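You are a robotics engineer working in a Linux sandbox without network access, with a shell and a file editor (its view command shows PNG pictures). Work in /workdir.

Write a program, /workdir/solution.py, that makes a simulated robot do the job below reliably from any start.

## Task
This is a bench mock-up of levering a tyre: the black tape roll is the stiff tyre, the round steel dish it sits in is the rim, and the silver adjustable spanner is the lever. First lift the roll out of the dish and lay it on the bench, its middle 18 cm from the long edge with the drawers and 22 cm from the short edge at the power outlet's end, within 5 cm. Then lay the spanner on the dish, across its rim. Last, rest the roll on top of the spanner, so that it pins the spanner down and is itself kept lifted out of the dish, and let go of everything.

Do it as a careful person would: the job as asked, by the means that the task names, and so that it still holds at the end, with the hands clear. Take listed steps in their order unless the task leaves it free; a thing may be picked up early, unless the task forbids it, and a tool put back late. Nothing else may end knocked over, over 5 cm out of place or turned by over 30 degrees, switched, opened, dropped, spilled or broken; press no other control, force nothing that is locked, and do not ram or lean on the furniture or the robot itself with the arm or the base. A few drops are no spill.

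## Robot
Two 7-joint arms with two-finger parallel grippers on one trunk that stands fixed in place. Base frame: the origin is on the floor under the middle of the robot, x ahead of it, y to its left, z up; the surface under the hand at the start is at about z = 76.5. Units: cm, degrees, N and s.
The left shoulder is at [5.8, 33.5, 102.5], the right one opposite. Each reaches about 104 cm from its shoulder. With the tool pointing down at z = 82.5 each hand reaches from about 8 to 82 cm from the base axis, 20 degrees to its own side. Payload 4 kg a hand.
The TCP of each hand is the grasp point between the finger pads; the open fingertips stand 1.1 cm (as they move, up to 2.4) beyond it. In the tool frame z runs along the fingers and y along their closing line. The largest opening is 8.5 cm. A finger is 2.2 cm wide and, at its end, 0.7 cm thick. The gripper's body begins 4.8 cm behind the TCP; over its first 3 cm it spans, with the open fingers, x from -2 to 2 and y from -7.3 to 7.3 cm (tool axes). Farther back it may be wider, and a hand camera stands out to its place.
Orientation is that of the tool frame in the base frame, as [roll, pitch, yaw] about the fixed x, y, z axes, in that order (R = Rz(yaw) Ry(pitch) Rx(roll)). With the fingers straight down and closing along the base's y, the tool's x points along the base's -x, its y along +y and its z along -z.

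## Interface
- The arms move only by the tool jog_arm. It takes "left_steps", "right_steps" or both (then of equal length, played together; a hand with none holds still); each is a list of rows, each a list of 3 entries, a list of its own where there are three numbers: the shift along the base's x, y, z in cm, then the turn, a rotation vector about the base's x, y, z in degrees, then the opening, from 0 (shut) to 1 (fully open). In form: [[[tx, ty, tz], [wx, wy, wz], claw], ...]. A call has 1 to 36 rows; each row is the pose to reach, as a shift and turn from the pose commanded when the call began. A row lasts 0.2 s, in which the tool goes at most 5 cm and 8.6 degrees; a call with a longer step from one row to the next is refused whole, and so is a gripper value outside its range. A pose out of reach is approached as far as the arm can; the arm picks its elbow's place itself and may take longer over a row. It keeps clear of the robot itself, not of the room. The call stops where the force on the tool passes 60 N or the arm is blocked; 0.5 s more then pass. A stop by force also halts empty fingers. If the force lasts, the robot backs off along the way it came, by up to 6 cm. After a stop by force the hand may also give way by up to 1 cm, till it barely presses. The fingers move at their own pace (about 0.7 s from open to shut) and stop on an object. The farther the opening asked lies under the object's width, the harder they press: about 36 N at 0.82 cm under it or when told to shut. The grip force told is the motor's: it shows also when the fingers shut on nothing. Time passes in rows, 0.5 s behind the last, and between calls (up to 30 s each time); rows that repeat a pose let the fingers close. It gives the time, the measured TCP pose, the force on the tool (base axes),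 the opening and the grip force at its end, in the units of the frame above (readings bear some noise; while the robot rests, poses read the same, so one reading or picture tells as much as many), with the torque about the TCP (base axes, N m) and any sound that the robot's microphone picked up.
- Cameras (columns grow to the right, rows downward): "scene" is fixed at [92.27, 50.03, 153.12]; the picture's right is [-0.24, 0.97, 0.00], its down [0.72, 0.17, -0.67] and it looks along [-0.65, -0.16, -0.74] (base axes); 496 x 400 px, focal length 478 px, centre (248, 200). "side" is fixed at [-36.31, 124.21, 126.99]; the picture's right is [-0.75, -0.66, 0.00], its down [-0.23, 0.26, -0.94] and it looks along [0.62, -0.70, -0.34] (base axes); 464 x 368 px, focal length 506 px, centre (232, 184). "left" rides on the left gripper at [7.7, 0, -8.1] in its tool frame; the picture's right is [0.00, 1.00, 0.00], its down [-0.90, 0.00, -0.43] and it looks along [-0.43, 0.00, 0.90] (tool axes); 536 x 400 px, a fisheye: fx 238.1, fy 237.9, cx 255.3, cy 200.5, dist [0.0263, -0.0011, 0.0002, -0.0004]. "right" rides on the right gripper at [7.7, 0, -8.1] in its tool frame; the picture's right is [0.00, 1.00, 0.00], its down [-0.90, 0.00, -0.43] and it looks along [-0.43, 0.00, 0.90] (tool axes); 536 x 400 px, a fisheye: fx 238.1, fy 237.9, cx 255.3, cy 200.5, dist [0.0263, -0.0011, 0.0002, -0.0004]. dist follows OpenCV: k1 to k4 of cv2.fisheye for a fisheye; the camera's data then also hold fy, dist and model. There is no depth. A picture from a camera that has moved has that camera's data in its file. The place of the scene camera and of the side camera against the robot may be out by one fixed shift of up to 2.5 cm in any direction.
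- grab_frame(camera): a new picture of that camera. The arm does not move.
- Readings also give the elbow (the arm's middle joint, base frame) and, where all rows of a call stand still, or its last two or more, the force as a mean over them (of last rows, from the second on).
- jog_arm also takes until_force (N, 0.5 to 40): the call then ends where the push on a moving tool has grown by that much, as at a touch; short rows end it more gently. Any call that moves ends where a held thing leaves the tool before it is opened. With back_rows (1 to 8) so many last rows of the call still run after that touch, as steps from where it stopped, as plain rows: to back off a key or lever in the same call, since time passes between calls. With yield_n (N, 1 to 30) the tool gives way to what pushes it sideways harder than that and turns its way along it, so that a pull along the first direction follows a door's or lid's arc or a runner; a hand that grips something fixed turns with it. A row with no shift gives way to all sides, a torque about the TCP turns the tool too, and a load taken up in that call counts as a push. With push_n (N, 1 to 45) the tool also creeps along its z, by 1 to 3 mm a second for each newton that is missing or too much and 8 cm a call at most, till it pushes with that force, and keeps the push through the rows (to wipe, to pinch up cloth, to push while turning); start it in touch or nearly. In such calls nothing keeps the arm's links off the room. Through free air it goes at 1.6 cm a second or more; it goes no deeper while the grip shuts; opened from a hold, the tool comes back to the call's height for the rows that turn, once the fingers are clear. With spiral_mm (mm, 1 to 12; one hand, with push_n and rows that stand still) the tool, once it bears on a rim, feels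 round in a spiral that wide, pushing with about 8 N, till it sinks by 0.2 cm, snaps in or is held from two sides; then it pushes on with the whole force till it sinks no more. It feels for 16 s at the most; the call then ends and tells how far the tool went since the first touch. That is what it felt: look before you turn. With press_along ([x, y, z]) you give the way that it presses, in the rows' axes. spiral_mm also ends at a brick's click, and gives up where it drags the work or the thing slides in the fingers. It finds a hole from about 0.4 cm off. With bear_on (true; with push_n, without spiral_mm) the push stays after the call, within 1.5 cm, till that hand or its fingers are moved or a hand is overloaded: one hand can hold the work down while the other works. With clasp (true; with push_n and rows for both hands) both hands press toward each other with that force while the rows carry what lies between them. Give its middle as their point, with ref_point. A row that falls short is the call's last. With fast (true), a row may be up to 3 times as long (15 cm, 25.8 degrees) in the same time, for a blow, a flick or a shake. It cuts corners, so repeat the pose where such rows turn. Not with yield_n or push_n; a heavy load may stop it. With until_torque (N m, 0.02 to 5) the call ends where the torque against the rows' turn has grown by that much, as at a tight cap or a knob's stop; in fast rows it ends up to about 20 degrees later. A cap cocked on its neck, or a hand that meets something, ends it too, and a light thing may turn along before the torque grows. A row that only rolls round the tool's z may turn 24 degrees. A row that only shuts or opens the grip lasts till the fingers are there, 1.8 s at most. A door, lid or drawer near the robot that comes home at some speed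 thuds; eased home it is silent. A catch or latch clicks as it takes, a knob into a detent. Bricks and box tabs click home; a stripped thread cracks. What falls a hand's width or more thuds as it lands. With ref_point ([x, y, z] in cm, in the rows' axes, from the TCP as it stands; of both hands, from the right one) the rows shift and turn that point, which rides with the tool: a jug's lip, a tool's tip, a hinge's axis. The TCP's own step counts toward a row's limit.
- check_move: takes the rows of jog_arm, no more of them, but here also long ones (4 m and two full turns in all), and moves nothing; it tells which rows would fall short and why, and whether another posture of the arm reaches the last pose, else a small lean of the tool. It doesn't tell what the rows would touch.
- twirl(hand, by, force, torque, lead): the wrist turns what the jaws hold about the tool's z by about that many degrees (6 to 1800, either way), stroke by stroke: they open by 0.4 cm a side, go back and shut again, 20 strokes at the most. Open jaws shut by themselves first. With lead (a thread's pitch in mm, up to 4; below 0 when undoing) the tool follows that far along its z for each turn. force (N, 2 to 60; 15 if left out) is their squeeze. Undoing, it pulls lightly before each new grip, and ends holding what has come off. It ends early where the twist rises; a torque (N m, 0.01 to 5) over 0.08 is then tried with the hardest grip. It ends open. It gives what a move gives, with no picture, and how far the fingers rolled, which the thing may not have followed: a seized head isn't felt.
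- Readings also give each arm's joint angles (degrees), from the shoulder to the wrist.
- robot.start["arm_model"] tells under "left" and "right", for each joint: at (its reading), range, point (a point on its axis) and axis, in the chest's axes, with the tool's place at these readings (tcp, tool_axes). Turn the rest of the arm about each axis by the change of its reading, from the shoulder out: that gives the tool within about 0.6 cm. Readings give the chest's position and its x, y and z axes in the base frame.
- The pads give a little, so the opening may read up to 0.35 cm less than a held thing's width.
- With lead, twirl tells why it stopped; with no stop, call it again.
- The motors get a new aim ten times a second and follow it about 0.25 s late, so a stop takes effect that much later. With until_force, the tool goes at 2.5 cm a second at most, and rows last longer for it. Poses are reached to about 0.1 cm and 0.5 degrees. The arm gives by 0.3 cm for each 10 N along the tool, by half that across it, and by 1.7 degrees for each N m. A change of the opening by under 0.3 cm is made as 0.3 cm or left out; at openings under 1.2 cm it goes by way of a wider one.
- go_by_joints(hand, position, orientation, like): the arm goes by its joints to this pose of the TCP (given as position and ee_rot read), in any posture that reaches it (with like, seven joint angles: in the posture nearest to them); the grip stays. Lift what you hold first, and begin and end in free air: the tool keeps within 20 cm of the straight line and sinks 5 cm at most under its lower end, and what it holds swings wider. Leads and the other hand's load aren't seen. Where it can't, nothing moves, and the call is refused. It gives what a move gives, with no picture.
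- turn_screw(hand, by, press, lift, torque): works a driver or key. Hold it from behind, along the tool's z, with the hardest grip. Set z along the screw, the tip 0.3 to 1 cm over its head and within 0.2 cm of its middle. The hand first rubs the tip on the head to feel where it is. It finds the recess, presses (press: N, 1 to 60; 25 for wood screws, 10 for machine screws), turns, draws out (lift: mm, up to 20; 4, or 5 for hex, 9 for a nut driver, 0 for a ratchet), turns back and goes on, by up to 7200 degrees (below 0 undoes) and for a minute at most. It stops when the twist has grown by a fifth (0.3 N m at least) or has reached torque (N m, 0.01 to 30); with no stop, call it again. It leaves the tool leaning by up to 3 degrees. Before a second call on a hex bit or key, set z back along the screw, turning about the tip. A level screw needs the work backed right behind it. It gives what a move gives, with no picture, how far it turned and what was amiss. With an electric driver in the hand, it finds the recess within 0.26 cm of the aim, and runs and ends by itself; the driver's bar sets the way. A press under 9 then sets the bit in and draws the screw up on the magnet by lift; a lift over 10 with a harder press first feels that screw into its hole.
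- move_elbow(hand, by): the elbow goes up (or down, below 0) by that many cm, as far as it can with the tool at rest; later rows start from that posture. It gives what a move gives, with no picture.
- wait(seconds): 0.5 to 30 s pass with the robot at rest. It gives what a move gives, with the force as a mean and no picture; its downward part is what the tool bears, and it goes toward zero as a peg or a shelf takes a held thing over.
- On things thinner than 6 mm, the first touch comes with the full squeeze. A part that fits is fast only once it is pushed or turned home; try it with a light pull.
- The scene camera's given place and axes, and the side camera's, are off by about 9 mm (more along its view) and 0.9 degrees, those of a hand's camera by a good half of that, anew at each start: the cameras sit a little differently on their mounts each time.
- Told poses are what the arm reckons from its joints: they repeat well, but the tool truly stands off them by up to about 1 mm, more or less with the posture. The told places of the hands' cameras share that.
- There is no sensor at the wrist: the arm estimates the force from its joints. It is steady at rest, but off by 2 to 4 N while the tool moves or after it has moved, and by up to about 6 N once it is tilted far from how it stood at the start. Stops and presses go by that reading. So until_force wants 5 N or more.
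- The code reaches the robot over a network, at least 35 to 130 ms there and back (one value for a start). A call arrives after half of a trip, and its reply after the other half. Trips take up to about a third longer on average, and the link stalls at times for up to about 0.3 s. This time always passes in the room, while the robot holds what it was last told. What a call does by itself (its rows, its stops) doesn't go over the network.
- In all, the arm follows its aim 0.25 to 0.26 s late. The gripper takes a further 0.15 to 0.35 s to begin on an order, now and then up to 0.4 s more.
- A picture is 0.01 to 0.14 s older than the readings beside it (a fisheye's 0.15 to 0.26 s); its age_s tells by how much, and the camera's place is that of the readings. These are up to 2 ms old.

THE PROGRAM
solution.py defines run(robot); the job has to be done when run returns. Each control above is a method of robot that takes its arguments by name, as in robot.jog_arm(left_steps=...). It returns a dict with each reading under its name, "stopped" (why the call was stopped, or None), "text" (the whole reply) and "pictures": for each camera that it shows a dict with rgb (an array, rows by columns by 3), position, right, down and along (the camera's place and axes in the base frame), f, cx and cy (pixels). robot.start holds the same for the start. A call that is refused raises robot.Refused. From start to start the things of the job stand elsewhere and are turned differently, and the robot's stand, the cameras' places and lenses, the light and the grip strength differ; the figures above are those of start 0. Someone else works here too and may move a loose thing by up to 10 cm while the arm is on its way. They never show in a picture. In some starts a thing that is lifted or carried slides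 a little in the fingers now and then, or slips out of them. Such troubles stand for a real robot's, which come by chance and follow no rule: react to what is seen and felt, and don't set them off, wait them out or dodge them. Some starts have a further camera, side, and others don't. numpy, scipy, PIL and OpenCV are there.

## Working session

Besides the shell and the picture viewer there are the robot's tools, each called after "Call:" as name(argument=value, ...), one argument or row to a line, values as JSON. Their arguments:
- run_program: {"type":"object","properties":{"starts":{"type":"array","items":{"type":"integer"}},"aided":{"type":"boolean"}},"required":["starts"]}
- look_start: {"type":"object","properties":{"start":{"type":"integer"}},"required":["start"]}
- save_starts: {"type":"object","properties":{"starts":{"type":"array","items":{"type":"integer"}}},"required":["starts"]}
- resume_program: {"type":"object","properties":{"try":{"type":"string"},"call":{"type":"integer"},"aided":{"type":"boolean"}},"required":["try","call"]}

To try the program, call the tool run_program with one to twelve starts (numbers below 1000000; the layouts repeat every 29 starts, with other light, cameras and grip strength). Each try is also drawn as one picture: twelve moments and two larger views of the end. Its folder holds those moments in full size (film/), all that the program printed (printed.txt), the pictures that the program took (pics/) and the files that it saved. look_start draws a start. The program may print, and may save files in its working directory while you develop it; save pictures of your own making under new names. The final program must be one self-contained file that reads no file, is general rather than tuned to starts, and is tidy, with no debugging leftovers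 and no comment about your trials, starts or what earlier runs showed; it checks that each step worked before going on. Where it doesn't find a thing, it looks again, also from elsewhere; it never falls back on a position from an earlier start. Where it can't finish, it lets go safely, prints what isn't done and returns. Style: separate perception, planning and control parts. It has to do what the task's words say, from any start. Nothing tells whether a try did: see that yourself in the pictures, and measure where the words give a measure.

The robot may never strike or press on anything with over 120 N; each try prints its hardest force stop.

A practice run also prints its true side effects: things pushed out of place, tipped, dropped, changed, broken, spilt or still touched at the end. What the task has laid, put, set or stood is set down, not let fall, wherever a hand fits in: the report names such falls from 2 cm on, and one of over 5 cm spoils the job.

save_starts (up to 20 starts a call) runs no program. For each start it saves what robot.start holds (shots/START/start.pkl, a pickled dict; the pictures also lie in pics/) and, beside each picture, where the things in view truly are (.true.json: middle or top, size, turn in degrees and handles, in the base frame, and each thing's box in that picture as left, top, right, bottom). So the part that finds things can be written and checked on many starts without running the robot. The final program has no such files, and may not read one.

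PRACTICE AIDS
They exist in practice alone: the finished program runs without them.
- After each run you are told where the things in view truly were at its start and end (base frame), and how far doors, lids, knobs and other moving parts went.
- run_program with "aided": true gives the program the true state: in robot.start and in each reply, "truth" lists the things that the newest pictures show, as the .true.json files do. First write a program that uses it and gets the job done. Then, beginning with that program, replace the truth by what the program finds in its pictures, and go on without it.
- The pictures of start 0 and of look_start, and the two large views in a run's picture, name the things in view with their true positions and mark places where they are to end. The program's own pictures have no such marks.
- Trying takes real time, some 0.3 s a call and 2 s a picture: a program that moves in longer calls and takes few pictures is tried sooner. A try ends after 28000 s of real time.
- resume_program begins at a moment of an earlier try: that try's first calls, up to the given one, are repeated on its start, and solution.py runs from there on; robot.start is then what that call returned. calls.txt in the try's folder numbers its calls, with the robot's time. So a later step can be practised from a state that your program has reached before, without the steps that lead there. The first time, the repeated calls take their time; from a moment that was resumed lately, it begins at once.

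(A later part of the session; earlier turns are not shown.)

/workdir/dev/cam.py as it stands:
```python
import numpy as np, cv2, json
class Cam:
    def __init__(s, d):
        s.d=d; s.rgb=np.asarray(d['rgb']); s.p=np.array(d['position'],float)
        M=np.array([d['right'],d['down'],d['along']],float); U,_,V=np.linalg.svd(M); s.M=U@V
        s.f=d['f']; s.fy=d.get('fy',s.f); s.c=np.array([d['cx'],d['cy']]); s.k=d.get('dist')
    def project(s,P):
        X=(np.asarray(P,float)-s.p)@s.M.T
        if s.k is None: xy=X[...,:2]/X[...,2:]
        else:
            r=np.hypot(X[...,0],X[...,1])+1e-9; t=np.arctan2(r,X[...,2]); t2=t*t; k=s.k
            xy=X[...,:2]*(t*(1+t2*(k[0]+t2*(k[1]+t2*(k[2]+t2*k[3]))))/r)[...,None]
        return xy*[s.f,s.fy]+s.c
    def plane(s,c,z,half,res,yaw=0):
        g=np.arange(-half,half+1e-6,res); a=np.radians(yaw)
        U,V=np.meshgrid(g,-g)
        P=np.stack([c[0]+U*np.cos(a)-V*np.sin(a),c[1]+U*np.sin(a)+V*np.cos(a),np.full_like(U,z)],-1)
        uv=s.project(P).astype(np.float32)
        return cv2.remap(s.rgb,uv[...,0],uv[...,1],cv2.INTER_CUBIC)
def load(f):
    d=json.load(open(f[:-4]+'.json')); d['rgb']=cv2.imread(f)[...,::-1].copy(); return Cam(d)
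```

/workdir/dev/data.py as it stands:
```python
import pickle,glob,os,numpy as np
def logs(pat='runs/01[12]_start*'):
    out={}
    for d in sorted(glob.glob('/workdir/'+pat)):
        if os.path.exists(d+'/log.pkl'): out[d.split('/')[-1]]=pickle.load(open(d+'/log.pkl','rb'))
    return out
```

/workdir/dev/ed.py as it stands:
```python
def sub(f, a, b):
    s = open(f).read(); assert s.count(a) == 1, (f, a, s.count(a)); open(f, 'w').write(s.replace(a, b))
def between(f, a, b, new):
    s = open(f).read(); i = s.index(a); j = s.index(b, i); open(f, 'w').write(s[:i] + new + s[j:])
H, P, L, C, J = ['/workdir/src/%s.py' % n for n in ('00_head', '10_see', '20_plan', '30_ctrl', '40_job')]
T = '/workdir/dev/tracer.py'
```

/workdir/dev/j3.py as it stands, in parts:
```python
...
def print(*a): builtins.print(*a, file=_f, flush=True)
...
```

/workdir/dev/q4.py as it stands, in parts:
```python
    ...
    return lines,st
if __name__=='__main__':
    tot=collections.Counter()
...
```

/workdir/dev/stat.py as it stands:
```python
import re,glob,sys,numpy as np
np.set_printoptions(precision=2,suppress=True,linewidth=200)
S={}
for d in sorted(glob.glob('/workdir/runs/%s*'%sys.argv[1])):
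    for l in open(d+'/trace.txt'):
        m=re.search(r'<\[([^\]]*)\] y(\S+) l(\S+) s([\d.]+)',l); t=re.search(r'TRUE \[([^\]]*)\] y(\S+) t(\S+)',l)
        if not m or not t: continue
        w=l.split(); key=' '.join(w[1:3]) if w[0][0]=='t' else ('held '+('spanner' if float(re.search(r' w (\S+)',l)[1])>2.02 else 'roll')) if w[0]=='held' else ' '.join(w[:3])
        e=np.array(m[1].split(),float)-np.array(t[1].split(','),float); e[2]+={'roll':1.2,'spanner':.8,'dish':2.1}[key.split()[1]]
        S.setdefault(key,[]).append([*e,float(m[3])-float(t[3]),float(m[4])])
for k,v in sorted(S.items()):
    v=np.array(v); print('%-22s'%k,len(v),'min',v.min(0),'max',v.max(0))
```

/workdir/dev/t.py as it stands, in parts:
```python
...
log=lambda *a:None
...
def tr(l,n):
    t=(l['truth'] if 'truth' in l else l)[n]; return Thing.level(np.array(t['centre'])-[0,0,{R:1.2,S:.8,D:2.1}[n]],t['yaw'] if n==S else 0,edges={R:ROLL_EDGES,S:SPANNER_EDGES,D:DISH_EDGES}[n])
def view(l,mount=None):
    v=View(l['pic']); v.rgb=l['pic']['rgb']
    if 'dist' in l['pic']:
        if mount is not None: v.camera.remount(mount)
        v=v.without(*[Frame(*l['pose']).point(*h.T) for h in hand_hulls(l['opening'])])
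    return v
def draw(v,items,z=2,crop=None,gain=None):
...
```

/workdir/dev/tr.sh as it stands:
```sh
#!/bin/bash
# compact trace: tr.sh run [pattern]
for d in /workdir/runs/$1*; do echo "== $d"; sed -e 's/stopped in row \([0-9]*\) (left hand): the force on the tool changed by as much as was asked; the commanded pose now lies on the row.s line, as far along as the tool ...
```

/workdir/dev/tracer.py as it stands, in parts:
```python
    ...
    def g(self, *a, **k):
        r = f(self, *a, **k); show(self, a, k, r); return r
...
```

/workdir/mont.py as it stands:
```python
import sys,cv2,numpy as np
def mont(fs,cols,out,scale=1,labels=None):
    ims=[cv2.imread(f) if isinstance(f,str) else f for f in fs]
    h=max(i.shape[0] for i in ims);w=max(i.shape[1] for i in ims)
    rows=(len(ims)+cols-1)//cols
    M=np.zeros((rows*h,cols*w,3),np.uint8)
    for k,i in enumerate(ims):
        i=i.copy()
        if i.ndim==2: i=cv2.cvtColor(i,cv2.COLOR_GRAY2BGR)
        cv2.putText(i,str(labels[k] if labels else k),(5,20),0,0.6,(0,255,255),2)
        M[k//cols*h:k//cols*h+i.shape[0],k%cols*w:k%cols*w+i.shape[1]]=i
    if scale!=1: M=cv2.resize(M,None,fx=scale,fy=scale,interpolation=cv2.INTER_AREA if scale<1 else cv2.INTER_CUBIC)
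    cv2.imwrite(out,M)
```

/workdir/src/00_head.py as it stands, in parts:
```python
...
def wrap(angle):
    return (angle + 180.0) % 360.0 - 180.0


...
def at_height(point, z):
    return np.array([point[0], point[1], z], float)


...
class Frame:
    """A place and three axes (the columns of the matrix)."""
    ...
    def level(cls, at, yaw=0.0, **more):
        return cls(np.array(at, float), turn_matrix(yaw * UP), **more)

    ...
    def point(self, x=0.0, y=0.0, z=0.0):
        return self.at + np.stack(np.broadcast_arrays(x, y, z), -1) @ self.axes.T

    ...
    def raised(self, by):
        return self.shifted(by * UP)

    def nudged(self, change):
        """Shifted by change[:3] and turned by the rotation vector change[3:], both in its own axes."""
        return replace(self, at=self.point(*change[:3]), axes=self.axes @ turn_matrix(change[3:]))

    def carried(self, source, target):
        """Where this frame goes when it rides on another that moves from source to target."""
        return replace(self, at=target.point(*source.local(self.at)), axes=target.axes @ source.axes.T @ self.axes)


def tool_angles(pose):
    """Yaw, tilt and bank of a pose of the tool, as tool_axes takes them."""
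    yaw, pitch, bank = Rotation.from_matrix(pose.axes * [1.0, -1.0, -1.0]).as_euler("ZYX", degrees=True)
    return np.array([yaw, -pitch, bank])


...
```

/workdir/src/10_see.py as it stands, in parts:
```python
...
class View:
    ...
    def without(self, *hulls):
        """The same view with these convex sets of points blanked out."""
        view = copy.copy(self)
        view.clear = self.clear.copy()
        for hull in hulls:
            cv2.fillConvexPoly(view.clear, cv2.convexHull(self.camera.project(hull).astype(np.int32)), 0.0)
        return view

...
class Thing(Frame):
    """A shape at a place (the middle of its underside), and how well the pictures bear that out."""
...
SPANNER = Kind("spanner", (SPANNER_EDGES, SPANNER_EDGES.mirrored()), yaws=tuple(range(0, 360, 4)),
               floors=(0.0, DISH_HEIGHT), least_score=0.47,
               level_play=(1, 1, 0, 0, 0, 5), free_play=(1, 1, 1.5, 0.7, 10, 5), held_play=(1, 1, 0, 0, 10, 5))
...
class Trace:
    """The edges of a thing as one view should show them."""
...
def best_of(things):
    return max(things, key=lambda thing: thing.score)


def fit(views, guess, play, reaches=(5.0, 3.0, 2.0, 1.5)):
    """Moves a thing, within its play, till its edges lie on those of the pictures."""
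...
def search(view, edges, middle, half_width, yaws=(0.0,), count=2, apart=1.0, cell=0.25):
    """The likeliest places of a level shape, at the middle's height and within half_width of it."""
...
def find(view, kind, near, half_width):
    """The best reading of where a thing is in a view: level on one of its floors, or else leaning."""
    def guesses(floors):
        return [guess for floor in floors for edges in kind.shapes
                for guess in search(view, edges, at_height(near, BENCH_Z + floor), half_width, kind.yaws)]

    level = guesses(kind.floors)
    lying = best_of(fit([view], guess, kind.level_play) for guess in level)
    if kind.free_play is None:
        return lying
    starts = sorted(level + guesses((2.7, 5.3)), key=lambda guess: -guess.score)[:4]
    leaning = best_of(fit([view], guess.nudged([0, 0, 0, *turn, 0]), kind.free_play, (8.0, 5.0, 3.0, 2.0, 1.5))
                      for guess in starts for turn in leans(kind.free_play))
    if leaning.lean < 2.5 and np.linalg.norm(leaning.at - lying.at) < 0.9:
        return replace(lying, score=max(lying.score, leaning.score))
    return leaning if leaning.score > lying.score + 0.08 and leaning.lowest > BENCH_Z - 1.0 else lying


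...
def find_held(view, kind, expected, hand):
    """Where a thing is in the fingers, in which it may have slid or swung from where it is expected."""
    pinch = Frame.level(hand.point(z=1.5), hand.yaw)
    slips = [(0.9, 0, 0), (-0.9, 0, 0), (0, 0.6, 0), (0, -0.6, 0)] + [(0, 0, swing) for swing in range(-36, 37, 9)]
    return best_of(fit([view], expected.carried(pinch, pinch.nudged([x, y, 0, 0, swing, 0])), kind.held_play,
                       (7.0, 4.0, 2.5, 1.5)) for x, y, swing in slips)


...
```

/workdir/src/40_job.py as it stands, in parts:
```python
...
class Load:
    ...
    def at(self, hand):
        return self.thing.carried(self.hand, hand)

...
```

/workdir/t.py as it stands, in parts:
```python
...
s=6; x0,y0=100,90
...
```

```bash
cd /workdir/dev && sed -i 's/if not m or not t: continue/if not m or not t or l.startswith("lie"): continue/' stat.py && python3 stat.py 029; cat > q6.py <<'EOF'
from t import *
L=pickle.load(open('/workdir/runs/029_start16/log.pkl','rb'))
l=L[23]; v=view(l,l['mount']); hand=Frame(*l['pose'])
ex=tr(l,S); print(ex.at,ex.yaw,hand.at,tool_angles(hand))
pinch = Frame.level(hand.point(z=1.5), hand.yaw)
res=[]
for x,y,sw in [(0.9, 0, 0), (-0.9, 0, 0), (0, 0.6, 0), (0, -0.6, 0)] + [(0, 0, swing) for swing in range(-36, 37, 9)]:
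    r=fit([v], ex.carried(pinch, pinch.nudged([x, y, 0, 0, sw, 0])), SPANNER.held_play,(7.0, 4.0, 2.5, 1.5)); res.append(r)
    print(x,y,sw,r.at,'%.1f %.1f %.2f'%(r.yaw,r.lean,r.score), Trace(v,r).share)
ims=[draw(v,[res[8]],3,700),draw(v,[best_of(res)],3,700)]
L=pickle.load(open('/workdir/runs/029_start22/log.pkl','rb'))
l=L[27]; v=view(l,l['mount']); ex=tr(l,S).raised(0.1)
a=fit([v],ex,SPANNER.level_play); b=find(v,SPANNER,ex.at,16); print(a.at,a.score,b.at,b.lean,b.score)
ims+=[draw(v,[a],3,700),draw(v,[b],3,700)]
cv2.imwrite('/workdir/v/q6.png',np.vstack([np.hstack(ims[:2]),np.hstack(ims[2:])]))
EOF
python3 q6.py; ./tr.sh 029_start16 'spanner|grip|held'
```

```text
held roll              60 min [-0.43 -0.18 -0.15 -0.9   0.58] max [0.2  0.17 0.07 1.1  0.82]
held spanner           42 min [-0.67 -0.4  -0.45 -1.5   0.52] max [ 0.42  0.36  0.4  24.    0.81]
locate dish            29 min [-0.31 -0.24  0.    0.    0.54] max [0.21 0.06 0.   0.   0.84]
locate roll            89 min [-0.41 -0.42 -0.1  -2.2   0.63] max [0.78 0.52 0.94 0.6  0.86]
locate spanner         63 min [-0.38 -0.49 -1.22  0.    0.59] max [0.21 0.12 0.1  5.9  0.87]
still dish True        12 min [-0.27 -0.37  0.    0.    0.45] max [0.29 0.06 0.   0.   0.75]
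still roll True        48 min [-0.45 -0.18 -0.2   0.    0.51] max [0.19 0.14 0.   0.   0.86]
still spanner False    2 min [-3.53 -7.44  0.    0.    0.09] max [3.7  5.74 0.   0.   0.18]
still spanner True     49 min [-0.5  -0.36 -1.09  0.    0.46] max [0.15 0.14 0.1  6.9  0.87]
[93.4 27.9 81.8] 132.0 [92.09 29.31 84.47] [-46.   48.   -0.1]
0.9 0 0 [93.77 27.19 81.8 ] 132.3 0.1 0.43 0.5575221238938053
-0.9 0 0 [92.7  28.41 81.8 ] 132.0 0.0 0.56 0.45132743362831856
0 0.6 0 [93.46 28.25 81.8 ] 131.6 6.1 0.45 0.4823008849557522
0 -0.6 0 [93.38 27.7  81.8 ] 131.6 0.2 0.53 0.5265486725663717
0 0 -36 [94.03 27.25 82.65] 132.1 39.4 0.34 0.7477876106194691
0 0 -27 [93.43 27.62 82.12] 134.2 28.3 0.39 0.6371681415929203
0 0 -18 [93.47 27.59 82.07] 133.5 23.5 0.44 0.6106194690265486
0 0 -9 [93.42 27.64 81.94] 131.2 6.4 0.44 0.5575221238938053
0 0 0 [93.4  27.68 81.8 ] 131.5 2.9 0.48 0.5442477876106194
0 0 9 [93.24 27.94 81.67] 131.7 13.3 0.59 0.4911504424778761
0 0 18 [93.13 28.06 81.55] 132.1 17.9 0.57 0.4823008849557522
0 0 27 [92.92 28.26 81.49] 132.4 25.0 0.58 0.46017699115044247
0 0 36 [93.07 28.12 81.1 ] 132.1 18.6 0.59 0.5265486725663717
[72.73  2.66 80.7 ] 0.7304786423710511 [72.81  2.81 80.7 ] 0.0 0.7258877781873116
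== /workdir/runs/029_start16
grip <[69.37 -6.94 81.12] [-45. 10. -0.]> o3.0 True local [-2.9 -2.61 3.22] skew -44.75
held <[72.79 -3.86 81.89] y-0.0 l0.4 s0.73> w 1.95 TRUE [72.7, -3.8, 83.1] y-138.0 t0 pic 13
held <[ 54.9 -17.71 77.82] y-1.9 l0.3 s0.78> w 1.95 TRUE [54.8, -17.6, 79.1] y-140.0 t0 pic 14
t123 locate spanner <[93.45 27.73 76.5 ] y128.3 l0.0 s0.69> TRUE [93.3, 27.9, 77.3] y129.0 t0 pic 18
t133 locate spanner <[93.45 27.78 76.5 ] y128.2 l0.0 s0.68> TRUE [93.3, 27.9, 77.3] y129.0 t0 pic 20
grip <[92.08 29.34 78.99] [-46. 48. -0.]> o4.2 True local [2.07 0.11 2.49] skew 6.00
still spanner True <[93.41 27.72 76.5 ] y127.9 l0.0 s0.60> <[93.42 27.72 76.5 ] y127.9 l0.0 s0.59> TRUE [93.3, 27.9, 77.3] y129.0 t0 pic 21
still spanner True <[93.33 27.68 76.5 ] y131.1 l0.0 s0.56> <[93.29 27.68 76.5 ] y131.4 l0.0 s0.59> TRUE [93.3, 27.9, 77.3] y132.0 t0 pic 22
held <[92.92 28.26 81.5 ] y132.3 l25.0 s0.59> w 2.25 TRUE [93.4, 27.9, 82.6] y132.0 t1 pic 23
held <[78.52 3.39 83.57] y144.7 l18.6 s0.59> w 2.25 TRUE [78.1, 3.7, 84.3] y145.0 t19 pic 24
held <[72.67 -4.49 81.88] y150.1 l3.9 s0.52> w 2.25 TRUE [72.6, -4.3, 82.9] y150.0 t0 pic 25
t194 locate spanner <[72.89 -4.48 80.7 ] y150.1 l0.0 s0.76> TRUE [72.8, -4.2, 81.4] y150.0 t0 pic 27
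grip <[ 51.28 -20.74 79.5 ] [-46. 22. -0.]> o4.0 True local [-3.68 -2.83 3. ] skew -46.41
held <[ 54.94 -17.92 83.4 ] y0.0 l1.1 s0.66> w 2.01 TRUE [54.8, -17.8, 84.7] y-142.0 t1 pic 31
held <[ 61.12 -13.2 83.44] y5.7 l0.9 s0.65> w 1.95 TRUE [61.0, -13.1, 84.7] y-136.0 t1 pic 32
held <[72.41 -4.18 83.17] y16.6 l3.1 s0.76> w 1.95 TRUE [72.4, -4.1, 84.4] y-125.0 t3 pic 33
still spanner True <[72.81 -4.39 80.7 ] y150.2 l0.0 s0.55> <[82.93 -7.6 80.7 ] y-135.6 l0.0 s0.27 M> TRUE [72.8, -4.2, 81.4] y150.0 t0 pic 33
t240 locate spanner <[72.9 -4.48 80.7 ] y150.0 l0.0 s0.78> TRUE [72.8, -4.2, 81.4] y150.0 t0 pic 35
```

View /workdir/v/q6.png

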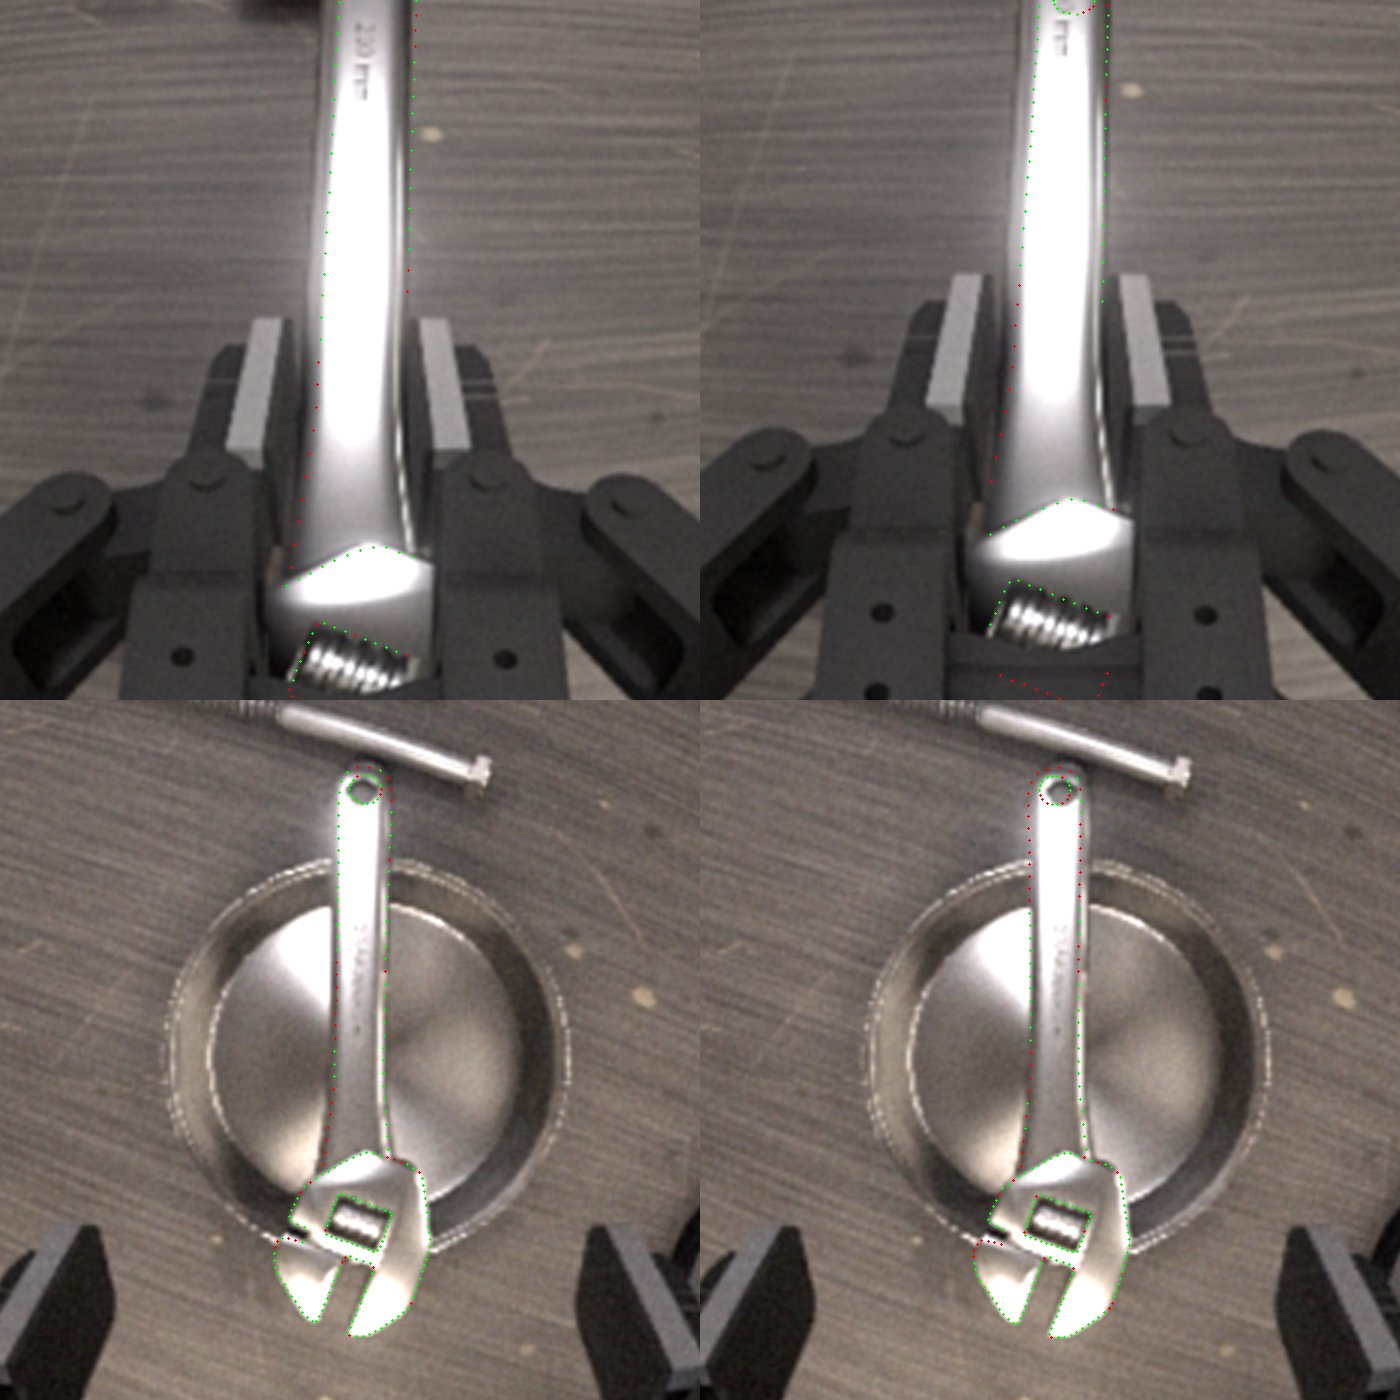

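```bash
cd /workdir/dev && cat > q7.py <<'EOF'
from t import *
import re
from multiprocessing import Pool
def job(d):
    out=[]
    try: L=pickle.load(open(d+'/log.pkl','rb'))
    except Exception: return out
    for line in open(d+'/trace.txt'):
        if not line.startswith('held'): continue
        m=re.search(r'<\[([^\]]*)\] y(\S+) l(\S+) s([\d.]+)( M)?',line); t=re.search(r'TRUE \[([^\]]*)\] y(\S+) t(\S+) pic (\d+)',line)
        if not t: continue
        l=L[int(t[4])]
        if 'mount' not in l or S not in l['truth'] or list(l['truth'][S]['centre'])!=[float(x) for x in t[1].split(',')]: continue
        v=view(l,l['mount']); hand=Frame(*l['pose']); T=l['truth'][S]; tl=T['tilt']; tl=min(tl,180-tl)
        yaw=float(m[2]); pinch = Frame.level(hand.point(z=1.5), hand.yaw)
        ex=Thing.level(np.array(m[1].split(),float),yaw,edges=SPANNER.shapes[bool(m[5])])
        if tl>8:
            ex=replace(ex,at=at_height(ex.at,hand.at[2]-2.65))
        else: ex=replace(ex,at=np.array(T['centre'])-[0,0,.8])
        res=[fit([v], ex.carried(pinch, pinch.nudged([x, y, 0, 0, sw, 0])), SPANNER.held_play,(7.0, 4.0, 2.5, 1.5)) for x,y,sw in [(0.9, 0, 0), (-0.9, 0, 0), (0, 0.6, 0), (0, -0.6, 0)] + [(0, 0, swing) for swing in range(-36, 37, 9)]]
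        out.append((d[-12:],int(t[4]),tool_angles(hand)[1],abs(wrap(hand.yaw-yaw))>90,tl,[(r.lean,r.score) for r in res]))
    return out
if __name__=='__main__':
    ds=[d for d in sorted(glob.glob('/workdir/runs/0*')) if d.split('/')[-1][:3] in ('020','021','022','023','024','029')]
    R=sum(Pool(2).map(job,ds),[]); pickle.dump(R,open('/tmp/q7.pkl','wb')); print(len(R))
    for k in (0,0.002,0.003,0.004,0.006):
        e=np.array([max(r[5],key=lambda x:x[1]-k*x[0])[0]-r[4] for r in R]); print(k,'rms %.2f'%np.sqrt((e**2).mean()),[(r[0],r[1],round(r[2]),r[3],r[4],round(x)) for r,x in zip(R,e) if abs(x)>4])
    for r in R:
        if r[4]>6: print(r[:5],'right %.2f level %.2f'%(max([s for l,s in r[5] if abs(l-r[4])<4] or [0]),max([s for l,s in r[5] if l<5] or [0])))
EOF
time python3 q7.py
```

```text
149
0 rms 3.46 [('s/021_start0', 23, 1, True, 1, 13), ('/024_start21', 34, 7, True, 2, 6), ('/029_start13', 24, 10, True, 1, 5), ('/029_start16', 23, 48, True, 1, 19), ('/029_start16', 25, 48, True, 0, 21), ('/029_start22', 23, 32, True, 3, 6), ('s/029_start5', 26, 44, True, 0, 17), ('s/029_start5', 27, 44, True, 0, 16)]
0.002 rms 2.71 [('/029_start13', 24, 10, True, 1, 5), ('/029_start16', 23, 48, True, 1, 19), ('s/029_start5', 26, 44, True, 0, 17), ('s/029_start5', 27, 44, True, 0, 16)]
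0.003 rms 1.72 [('/029_start13', 24, 10, True, 1, 5), ('s/029_start5', 27, 44, True, 0, 16)]
0.004 rms 1.68 [('s/029_start5', 27, 44, True, 0, 16)]
0.006 rms 1.04 []
('/022_start13', 24, np.float64(5.4000000000000075), True, 8) right 0.68 level 0.57
('/023_start13', 42, np.float64(10.899999999999984), True, 29) right 0.66 level 0.29
('/023_start13', 51, np.float64(18.299999999999983), True, 18) right 0.67 level 0.30
('/024_start13', 24, np.float64(11.499999999999996), True, 30) right 0.69 level 0.30
('s/024_start8', 23, np.float64(11.699999999999998), True, 29) right 0.72 level 0.36
('/029_start16', 24, np.float64(66.5), True, 19) right 0.55 level 0.46
real	0m36.666s
user	0m58.558s
sys	0m1.637s
```

```bash
cd /workdir/dev && cat > q6.py <<'EOF'
from t import *
ims=[]
for run,k in (('029_start5',27),('029_start16',23)):
    L=pickle.load(open('/workdir/runs/%s/log.pkl'%run,'rb'))
    l=L[k]; v=view(l,l['mount']); hand=Frame(*l['pose'])
    ex=tr(l,S); print(ex.at,ex.yaw,hand.at,tool_angles(hand))
    pinch = Frame.level(hand.point(z=1.5), hand.yaw)
    res=[]
    for x,y,sw in [(0.9, 0, 0), (-0.9, 0, 0), (0, 0.6, 0), (0, -0.6, 0)] + [(0, 0, swing) for swing in range(-36, 37, 9)]:
        r=fit([v], ex.carried(pinch, pinch.nudged([x, y, 0, 0, sw, 0])), SPANNER.held_play,(7.0, 4.0, 2.5, 1.5)); res.append(r)
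        print(x,y,sw,r.at,'%.1f %.1f %.2f'%(r.yaw,r.lean,r.score), Trace(v,r).share)
    ims+=[draw(v,[p],3)[:,500:1100] for p in (best_of([r for r in res if r.lean<4]),best_of(res))]
cv2.imwrite('/workdir/v/q6.png',np.hstack(ims)[:1100])
EOF
python3 q6.py
```

```text
[69.1 -1.  81.9] 153.0 [67.17 -0.31 84.66] [-27.9  44.3  -0. ]
0.9 0 0 [69.9  -1.45 81.9 ] 150.7 5.0 0.46 0.5530973451327433
-0.9 0 0 [68.22 -0.62 81.9 ] 153.3 1.5 0.45 0.5221238938053098
0 0.6 0 [69.35 -0.66 81.9 ] 152.5 6.2 0.26 0.4911504424778761
0 -0.6 0 [68.84 -1.39 81.9 ] 152.3 2.1 0.56 0.5619469026548672
0 0 -36 [70.2  -1.65 83.14] 149.6 30.3 0.25 0.6548672566371682
0 0 -27 [69.07 -1.04 82.19] 152.6 29.8 0.28 0.6902654867256637
0 0 -18 [69.03 -1.16 82.14] 150.5 24.9 0.35 0.6946902654867256
0 0 -9 [68.96 -1.07 82.02] 152.1 14.0 0.37 0.6194690265486725
0 0 0 [68.94 -1.18 81.9 ] 154.4 0.0 0.52 0.5707964601769911
0 0 9 [68.82 -0.94 81.77] 153.0 3.6 0.44 0.5575221238938053
0 0 18 [68.54 -0.82 81.68] 152.4 16.4 0.61 0.49557522123893805
0 0 27 [68.28 -0.69 81.64] 152.6 25.1 0.59 0.47345132743362833
0 0 36 [67.91 -0.49 81.73] 151.2 35.8 0.55 0.4557522123893805
[93.4 27.9 81.8] 132.0 [92.09 29.31 84.47] [-46.   48.   -0.1]
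0.9 0 0 [93.77 27.19 81.8 ] 132.3 0.1 0.43 0.5575221238938053
-0.9 0 0 [92.7  28.41 81.8 ] 132.0 0.0 0.56 0.45132743362831856
0 0.6 0 [93.46 28.25 81.8 ] 131.6 6.1 0.45 0.4823008849557522
0 -0.6 0 [93.38 27.7  81.8 ] 131.6 0.2 0.53 0.5265486725663717
0 0 -36 [94.03 27.25 82.65] 132.1 39.4 0.34 0.7477876106194691
0 0 -27 [93.43 27.62 82.12] 134.2 28.3 0.39 0.6371681415929203
0 0 -18 [93.47 27.59 82.07] 133.5 23.5 0.44 0.6106194690265486
0 0 -9 [93.42 27.64 81.94] 131.2 6.4 0.44 0.5575221238938053
0 0 0 [93.4  27.68 81.8 ] 131.5 2.9 0.48 0.5442477876106194
0 0 9 [93.24 27.94 81.67] 131.7 13.3 0.59 0.4911504424778761
0 0 18 [93.13 28.06 81.55] 132.1 17.9 0.57 0.4823008849557522
0 0 27 [92.92 28.26 81.49] 132.4 25.0 0.58 0.46017699115044247
0 0 36 [93.07 28.12 81.1 ] 132.1 18.6 0.59 0.5265486725663717
```

View /workdir/v/q6.png

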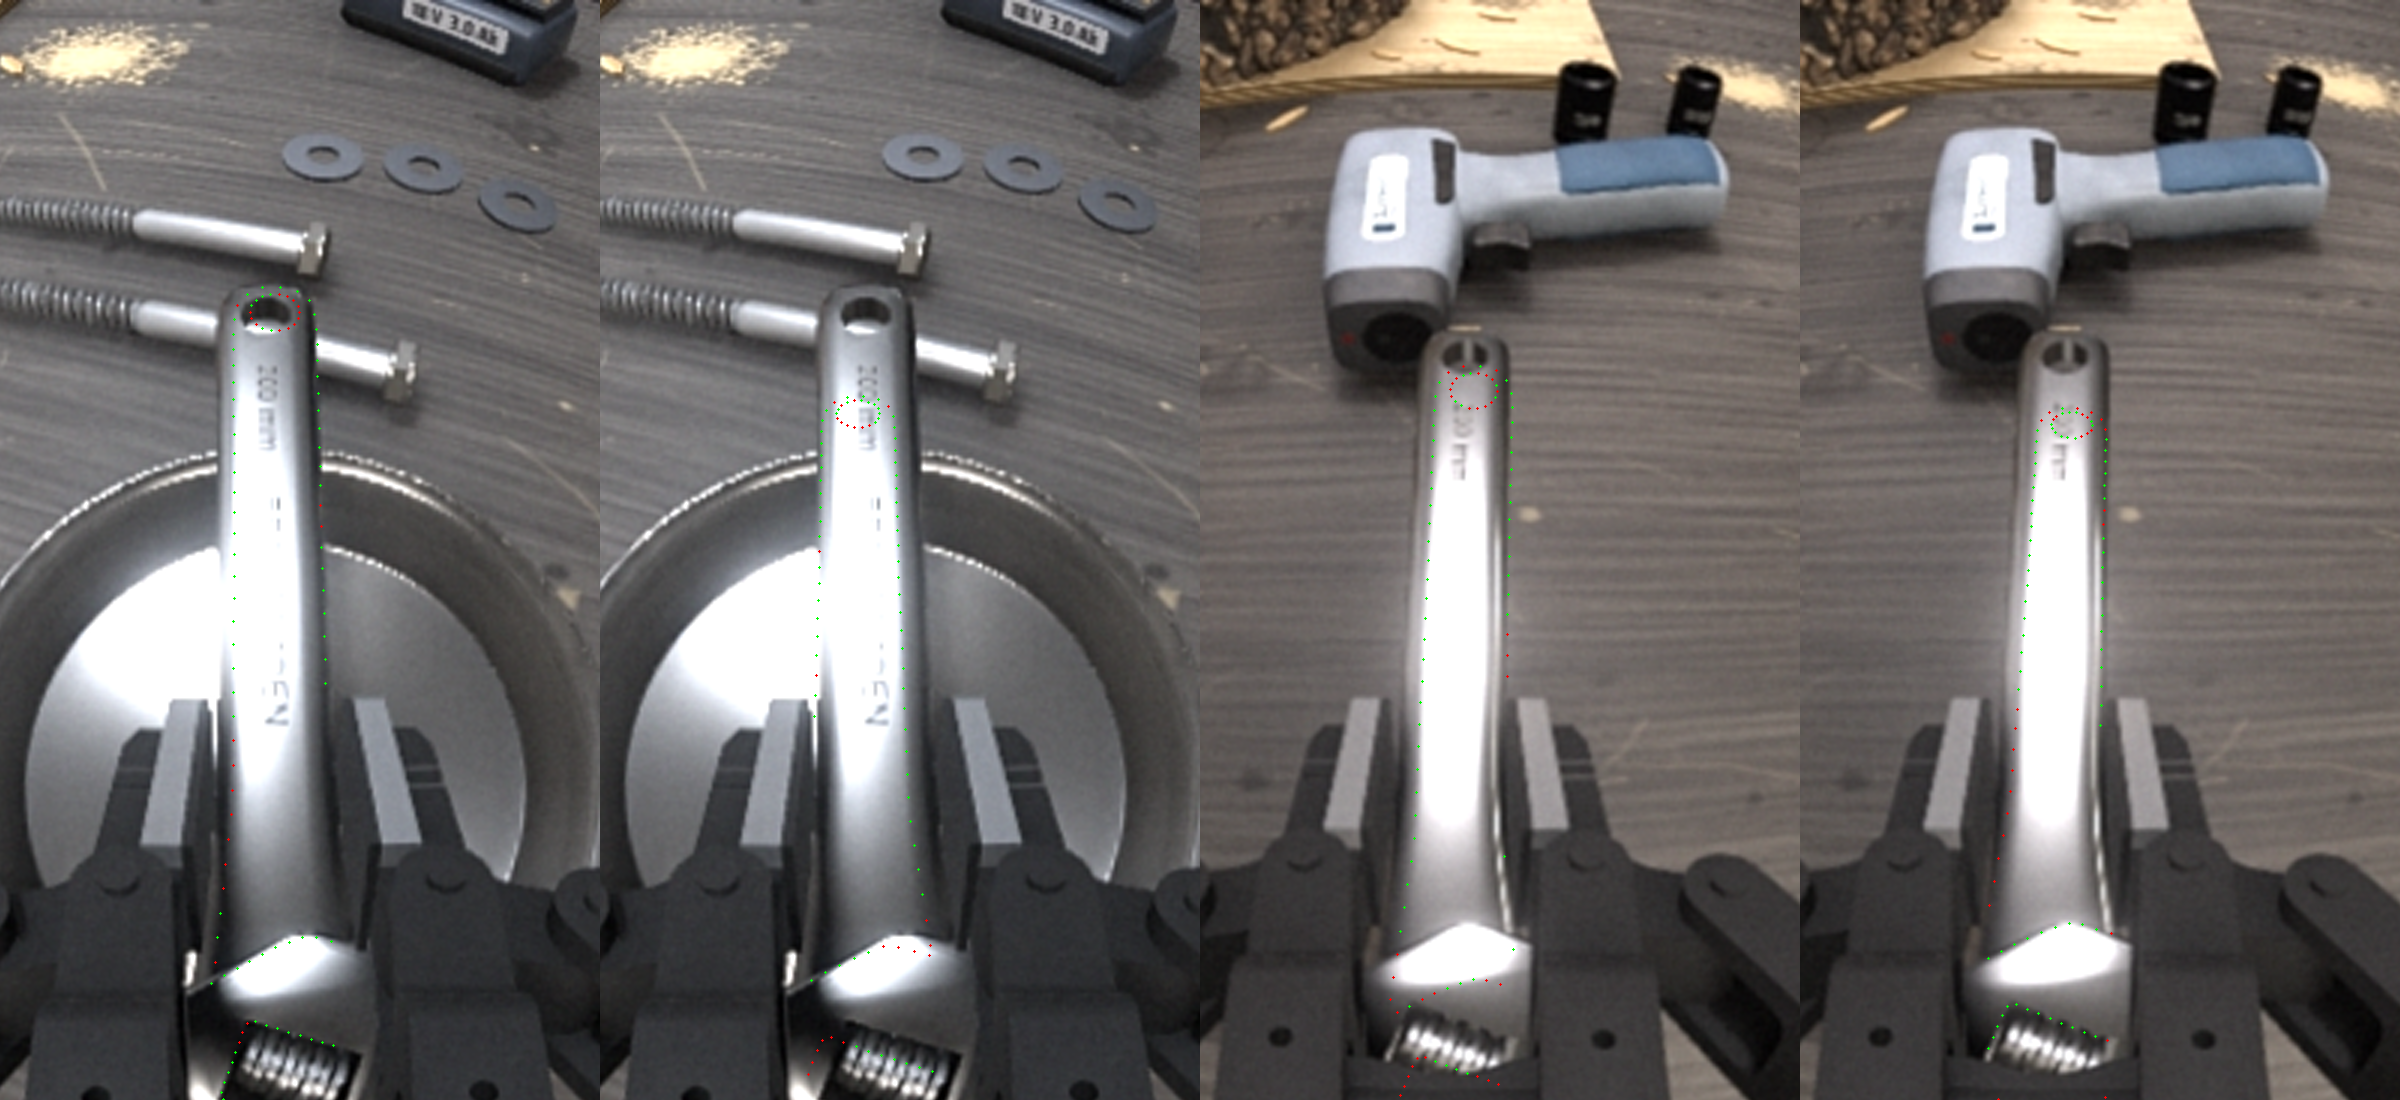

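```bash
cd /workdir/dev && python3 - <<'EOF'
from ed import *
sub(P,'''    return best_of(fit([view], expected.carried(pinch, pinch.nudged([x, y, 0, 0, swing, 0])), kind.held_play,
                       (7.0, 4.0, 2.5, 1.5)) for x, y, swing in slips)
''','''    fits = [fit([view], expected.carried(pinch, pinch.nudged([x, y, 0, 0, swing, 0])), kind.held_play,
                (7.0, 4.0, 2.5, 1.5)) for x, y, swing in slips]
    # seen from end on, a swing is hard to tell from glare and lettering: a wide one needs clear evidence
    return max(fits, key=lambda seen: seen.score - 0.35 * np.linalg.norm(seen.axes[:, 2] - expected.axes[:, 2]))
''')
EOF
cat > q6.py <<'EOF'
from t import *
L=pickle.load(open('/workdir/runs/029_start22/log.pkl','rb'))
l=L[27]; v=view(l,l['mount'])
rng=np.random.default_rng(0)
for k in range(8):
    near=np.array([72.82,2.82,80.7])+(k>0)*rng.normal(0,.3,3)
    G=[g for e in SPANNER.shapes[:1] for g in search(v,e,at_height(near,80.7),16,SPANNER.yaws)]
    F=[fit([v],g,SPANNER.level_play) for g in G]
    b=find(v,SPANNER,near,16)
    print([(g.at[:2],g.yaw,round(g.score,2),f.at[:2],round(f.yaw,1),round(f.score,2)) for g,f in zip(G,F)][:1],b.at,b.lean,b.score)
EOF
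python3 q6.py
```

```text
[(array([72.82,  2.82]), 156.0, np.float64(0.51), array([72.81,  2.82]), 155.3, np.float64(0.65))] [72.43  2.77 79.39] 5.946619119835763 0.7419807696031916
[(array([72.85,  2.91]), 156.0, np.float64(0.52), array([72.83,  2.89]), 155.7, np.float64(0.62))] [72.83  2.89 80.7 ] 0.0 0.7214566226679533
[(array([72.71,  2.85]), 156.0, np.float64(0.49), array([72.81,  2.81]), 155.2, np.float64(0.65))] [72.81  2.81 80.7 ] 0.0 0.7372600355949432
[(array([72.94,  2.88]), 156.0, np.float64(0.48), array([72.83,  2.89]), 155.7, np.float64(0.63))] [72.37  2.8  79.13] 7.092410053526431 0.7256707081713119
[(array([72.87,  3.  ]), 156.0, np.float64(0.49), array([72.82,  2.89]), 155.7, np.float64(0.63))] [72.82  2.89 80.7 ] 0.0 0.7251970131724186
[(array([72.85,  2.91]), 156.0, np.float64(0.51), array([72.83,  2.89]), 155.7, np.float64(0.63))] [72.83  2.89 80.7 ] 0.0 0.7355141427274822
[(array([72.94,  2.88]), 156.0, np.float64(0.49), array([72.83,  2.88]), 155.7, np.float64(0.63))] [72.83  2.88 80.7 ] 0.0 0.7367078377015106
[(array([72.73,  2.87]), 156.0, np.float64(0.5), array([72.81,  2.82]), 155.3, np.float64(0.66))] [72.81  2.82 80.7 ] 0.0 0.7394788564919745
```

```bash
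cd /workdir/dev && cat > q8.py <<'EOF'
from t import *
import re
from multiprocessing import Pool
def job(d):
    out=[]; rng=np.random.default_rng(1)
    try: L=pickle.load(open(d+'/log.pkl','rb'))
    except Exception: return out
    for line in open(d+'/trace.txt'):
        if 'locate spanner' not in line: continue
        t=re.search(r'TRUE \[([^\]]*)\] y(\S+) t(\S+) pic (\d+)',line)
        if not t: continue
        l=L[int(t[4])]
        if 'mount' not in l: continue
        v=view(l,l['mount']); T=l['truth'][S]; tl=min(T['tilt'],180-T['tilt'])
        if R in l['truth'] and l['truth'][R]['centre'][2]>82: v=v.without(*tr(l,R).hulls)
        r=find(v,SPANNER,np.array(T['centre'])+rng.normal(0,1,3),16)
        out.append((d[-12:],int(t[4]),tl,*(r.at+[0,0,.8]-T['centre']),wrap(r.yaw-T['yaw']),r.lean-tl,r.score))
    return out
if __name__=='__main__':
    ds=[d for d in sorted(glob.glob('/workdir/runs/0*')) if d.split('/')[-1][:3] in ('022','023','024','029')]
    X=sum(Pool(2).map(job,ds),[]); A=np.array([x[3:] for x in X]); print(len(A),'rms',np.sqrt((A**2).mean(0)),'min score',A[:,-1].min())
    for x in X:
        if abs(x[5])>.5 or abs(x[6])>1.6 or abs(x[7])>3: print(x[:3],np.array(x[3:]))
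EOF
time python3 q8.py; python3 - <<'EOF'
from ed import *
sub(P,'''    lying = best_of(fit([view], guess, kind.level_play) for guess in level)
''','''    lying = best_of(fit([view], guess, kind.level_play) for guess in level)
    lying = best_of(fit([view], lying.nudged([0, 0, 0, 0, 0, spin]), kind.level_play, (2.0, 1.5)) for spin in (-2, 0, 2))
''')
EOF
time python3 q8.py
```

```text
298 rms [0.13 0.15 0.14 0.63 0.73 0.76] min score 0.5951453275563753
('s/022_start2', 19, 0) [0.06 0.05 0.   1.92 0.   0.76]
('s/023_start2', 24, 0) [0.03 0.08 0.   1.98 0.   0.74]
('s/023_start2', 26, 0) [0.01 0.05 0.   1.9  0.   0.76]
('s/023_start5', 32, 0) [-0.01 -0.16  0.1   1.64  0.    0.64]
('s/023_start8', 25, 0) [-0.06 -0.24  0.   -1.7   0.    0.73]
('/024_start26', 18, 0) [-0.2  0.1  0.   1.7  0.   0.7]
('/024_start26', 39, 0) [ 0.33  0.02 -1.58  0.21  3.35  0.75]
298 rms [0.13 0.16 0.14 0.65 0.73 0.76] min score 0.5927996578605945
('s/023_start5', 32, 0) [-0.01 -0.16  0.1   1.65  0.    0.64]
('s/023_start8', 25, 0) [-0.06 -0.25  0.   -1.76  0.    0.73]
('s/023_start8', 28, 0) [-0.08 -0.22  0.   -1.74  0.    0.72]
('/024_start26', 39, 0) [ 0.33  0.02 -1.58  0.21  3.35  0.75]
('/029_start22', 25, 0) [0.12 0.02 0.1  1.61 0.   0.76]
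real	2m57.673s
user	5m39.184s
sys	0m1.187s

real	3m46.478s
user	7m1.327s
sys	0m1.310s
```

```bash
cd /workdir/dev && cat > q6.py <<'EOF'
from t import *
L=pickle.load(open('/workdir/runs/024_start26/log.pkl','rb'))
l=L[39]; v=view(l,l['mount']); print(l['truth'][S],l['truth'][R]['centre'],l['truth'][D]['centre'])
rng=np.random.default_rng(0); ex=tr(l,S)
for k in range(8):
    near=ex.at+(k>0)*rng.normal(0,1,3)
    G=[g for e in SPANNER.shapes for g in search(v,e,at_height(near,80.7),16,SPANNER.yaws)]
    F=best_of(fit([v],g,SPANNER.level_play) for g in G)
    b=find(v,SPANNER,near,16)
    print(F.at,F.yaw,F.score,b.at,b.lean,b.score)
cv2.imwrite('/workdir/v/q6.png',draw(v,[F],3,800))
EOF
python3 q6.py; ./tr.sh 024_start26 'spanner'
```

```text
{'name': 'adjustable spanner', 'centre': [64.6, 3.1, 81.4], 'size': [20.8, 5.6, 1.5], 'yaw': -27.0, 'tilt': 0, 'foot_top_z': [80.6, 82.2], 'handles': [[61.4, 4.9, 81.2]]} [47.8, -10.6, 77.7] [65.1, 3.0, 78.6]
[64.52  3.28 80.7 ] -27.154007698951048 0.6517347087441767 [64.52  3.28 80.7 ] 1.2074182697257333e-06 0.6532405642375976
[64.52  3.29 80.7 ] -27.142576813522012 0.6553475542804126 [64.93  3.12 79.04] 2.9915371506244863 0.7543124791878051
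[64.52  3.28 80.7 ] -27.144942130609788 0.653487918727603 [64.92  3.12 79.06] 3.2583818464166825 0.7492404904757168
[64.54  3.27 80.7 ] -27.16797475847691 0.6679539653244349 [64.54  3.26 80.7 ] 8.537736462515939e-07 0.6728785069199379
[64.52  3.29 80.7 ] -27.171814575002113 0.6559568226212044 [65.33  2.98 77.5 ] 11.137744769643632 0.7381765023916412
[64.53  3.28 80.7 ] -27.176336371167547 0.6581243841702423 [64.52  3.28 80.7 ] 0.0 0.6460538063232119
[64.52  3.29 80.7 ] -27.186536315117245 0.660203571753121 [64.92  3.12 79.03] 3.2725438450978346 0.7489854121281686
[64.51  3.31 80.7 ] -27.197465798542712 0.6650005931796725 [64.93  3.12 79.04] 3.127831070815711 0.7494715937759395
== /workdir/runs/024_start26
t113 locate spanner <[79.99 36.9 76.5 ] y-22.3 l0.0 s0.71> TRUE [80.2, 36.8, 77.3] y-24.0 t0 pic 18
t121 locate spanner <[79.97 36.92 76.5 ] y-22.6 l0.0 s0.72> TRUE [80.2, 36.8, 77.3] y-24.0 t0 pic 20
still spanner True <[80.04 37.01 76.5 ] y-23.9 l0.0 s0.70> <[80.03 37.01 76.5 ] y-24.0 l0.0 s0.71> TRUE [80.2, 36.8, 77.3] y-24.0 t0 pic 21
still spanner True <[80.01 36.91 76.5 ] y-23.3 l0.0 s0.76> <[79.94 36.73 76.5 ] y-21.5 l0.0 s0.72> TRUE [80.1, 36.7, 77.3] y-23.0 t0 pic 22
t171 locate spanner <[68.83 11.96 76.5 ] y-28.5 l0.0 s0.79> TRUE [68.9, 11.8, 77.3] y-29.0 t0 pic 27
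t176 locate spanner <[68.81 11.97 76.5 ] y-28.5 l0.0 s0.78> TRUE [68.9, 11.8, 77.3] y-29.0 t0 pic 29
still spanner True <[68.87 11.97 76.5 ] y-28.6 l0.0 s0.72> <[68.87 11.97 76.5 ] y-28.6 l0.0 s0.72> TRUE [68.9, 11.8, 77.3] y-29.0 t0 pic 30
t206 locate spanner <[74.01 14.95 76.5 ] y-27.6 l0.0 s0.77> TRUE [74.1, 14.8, 77.3] y-28.0 t0 pic 32
still spanner True <[74.03 15.03 76.5 ] y-28.5 l0.0 s0.72> <[74.03 15.03 76.5 ] y-28.5 l0.0 s0.72> TRUE [74.1, 14.8, 77.3] y-28.0 t0 pic 33
still spanner True <[74.03 15. 76.5 ] y-28.4 l0.0 s0.73> <[74.03 15. 76.5 ] y-28.3 l0.0 s0.74> TRUE [74.1, 14.8, 77.3] y-28.0 t0 pic 34
t252 locate spanner <[64.52 3.29 80.7 ] y-27.2 l0.0 s0.66> TRUE [64.6, 3.1, 81.4] y-27.0 t0 pic 39
still spanner True <[64.43 3.22 80.7 ] y-26.7 l0.0 s0.78> <[64.43 3.22 80.7 ] y-26.7 l0.0 s0.84> TRUE [64.6, 3.1, 81.4] y-27.0 t0 pic 45
t297 locate spanner <[64.52 3.3 80.7 ] y-26.9 l0.0 s0.79> TRUE [64.6, 3.1, 81.4] y-27.0 t0 pic 47
```

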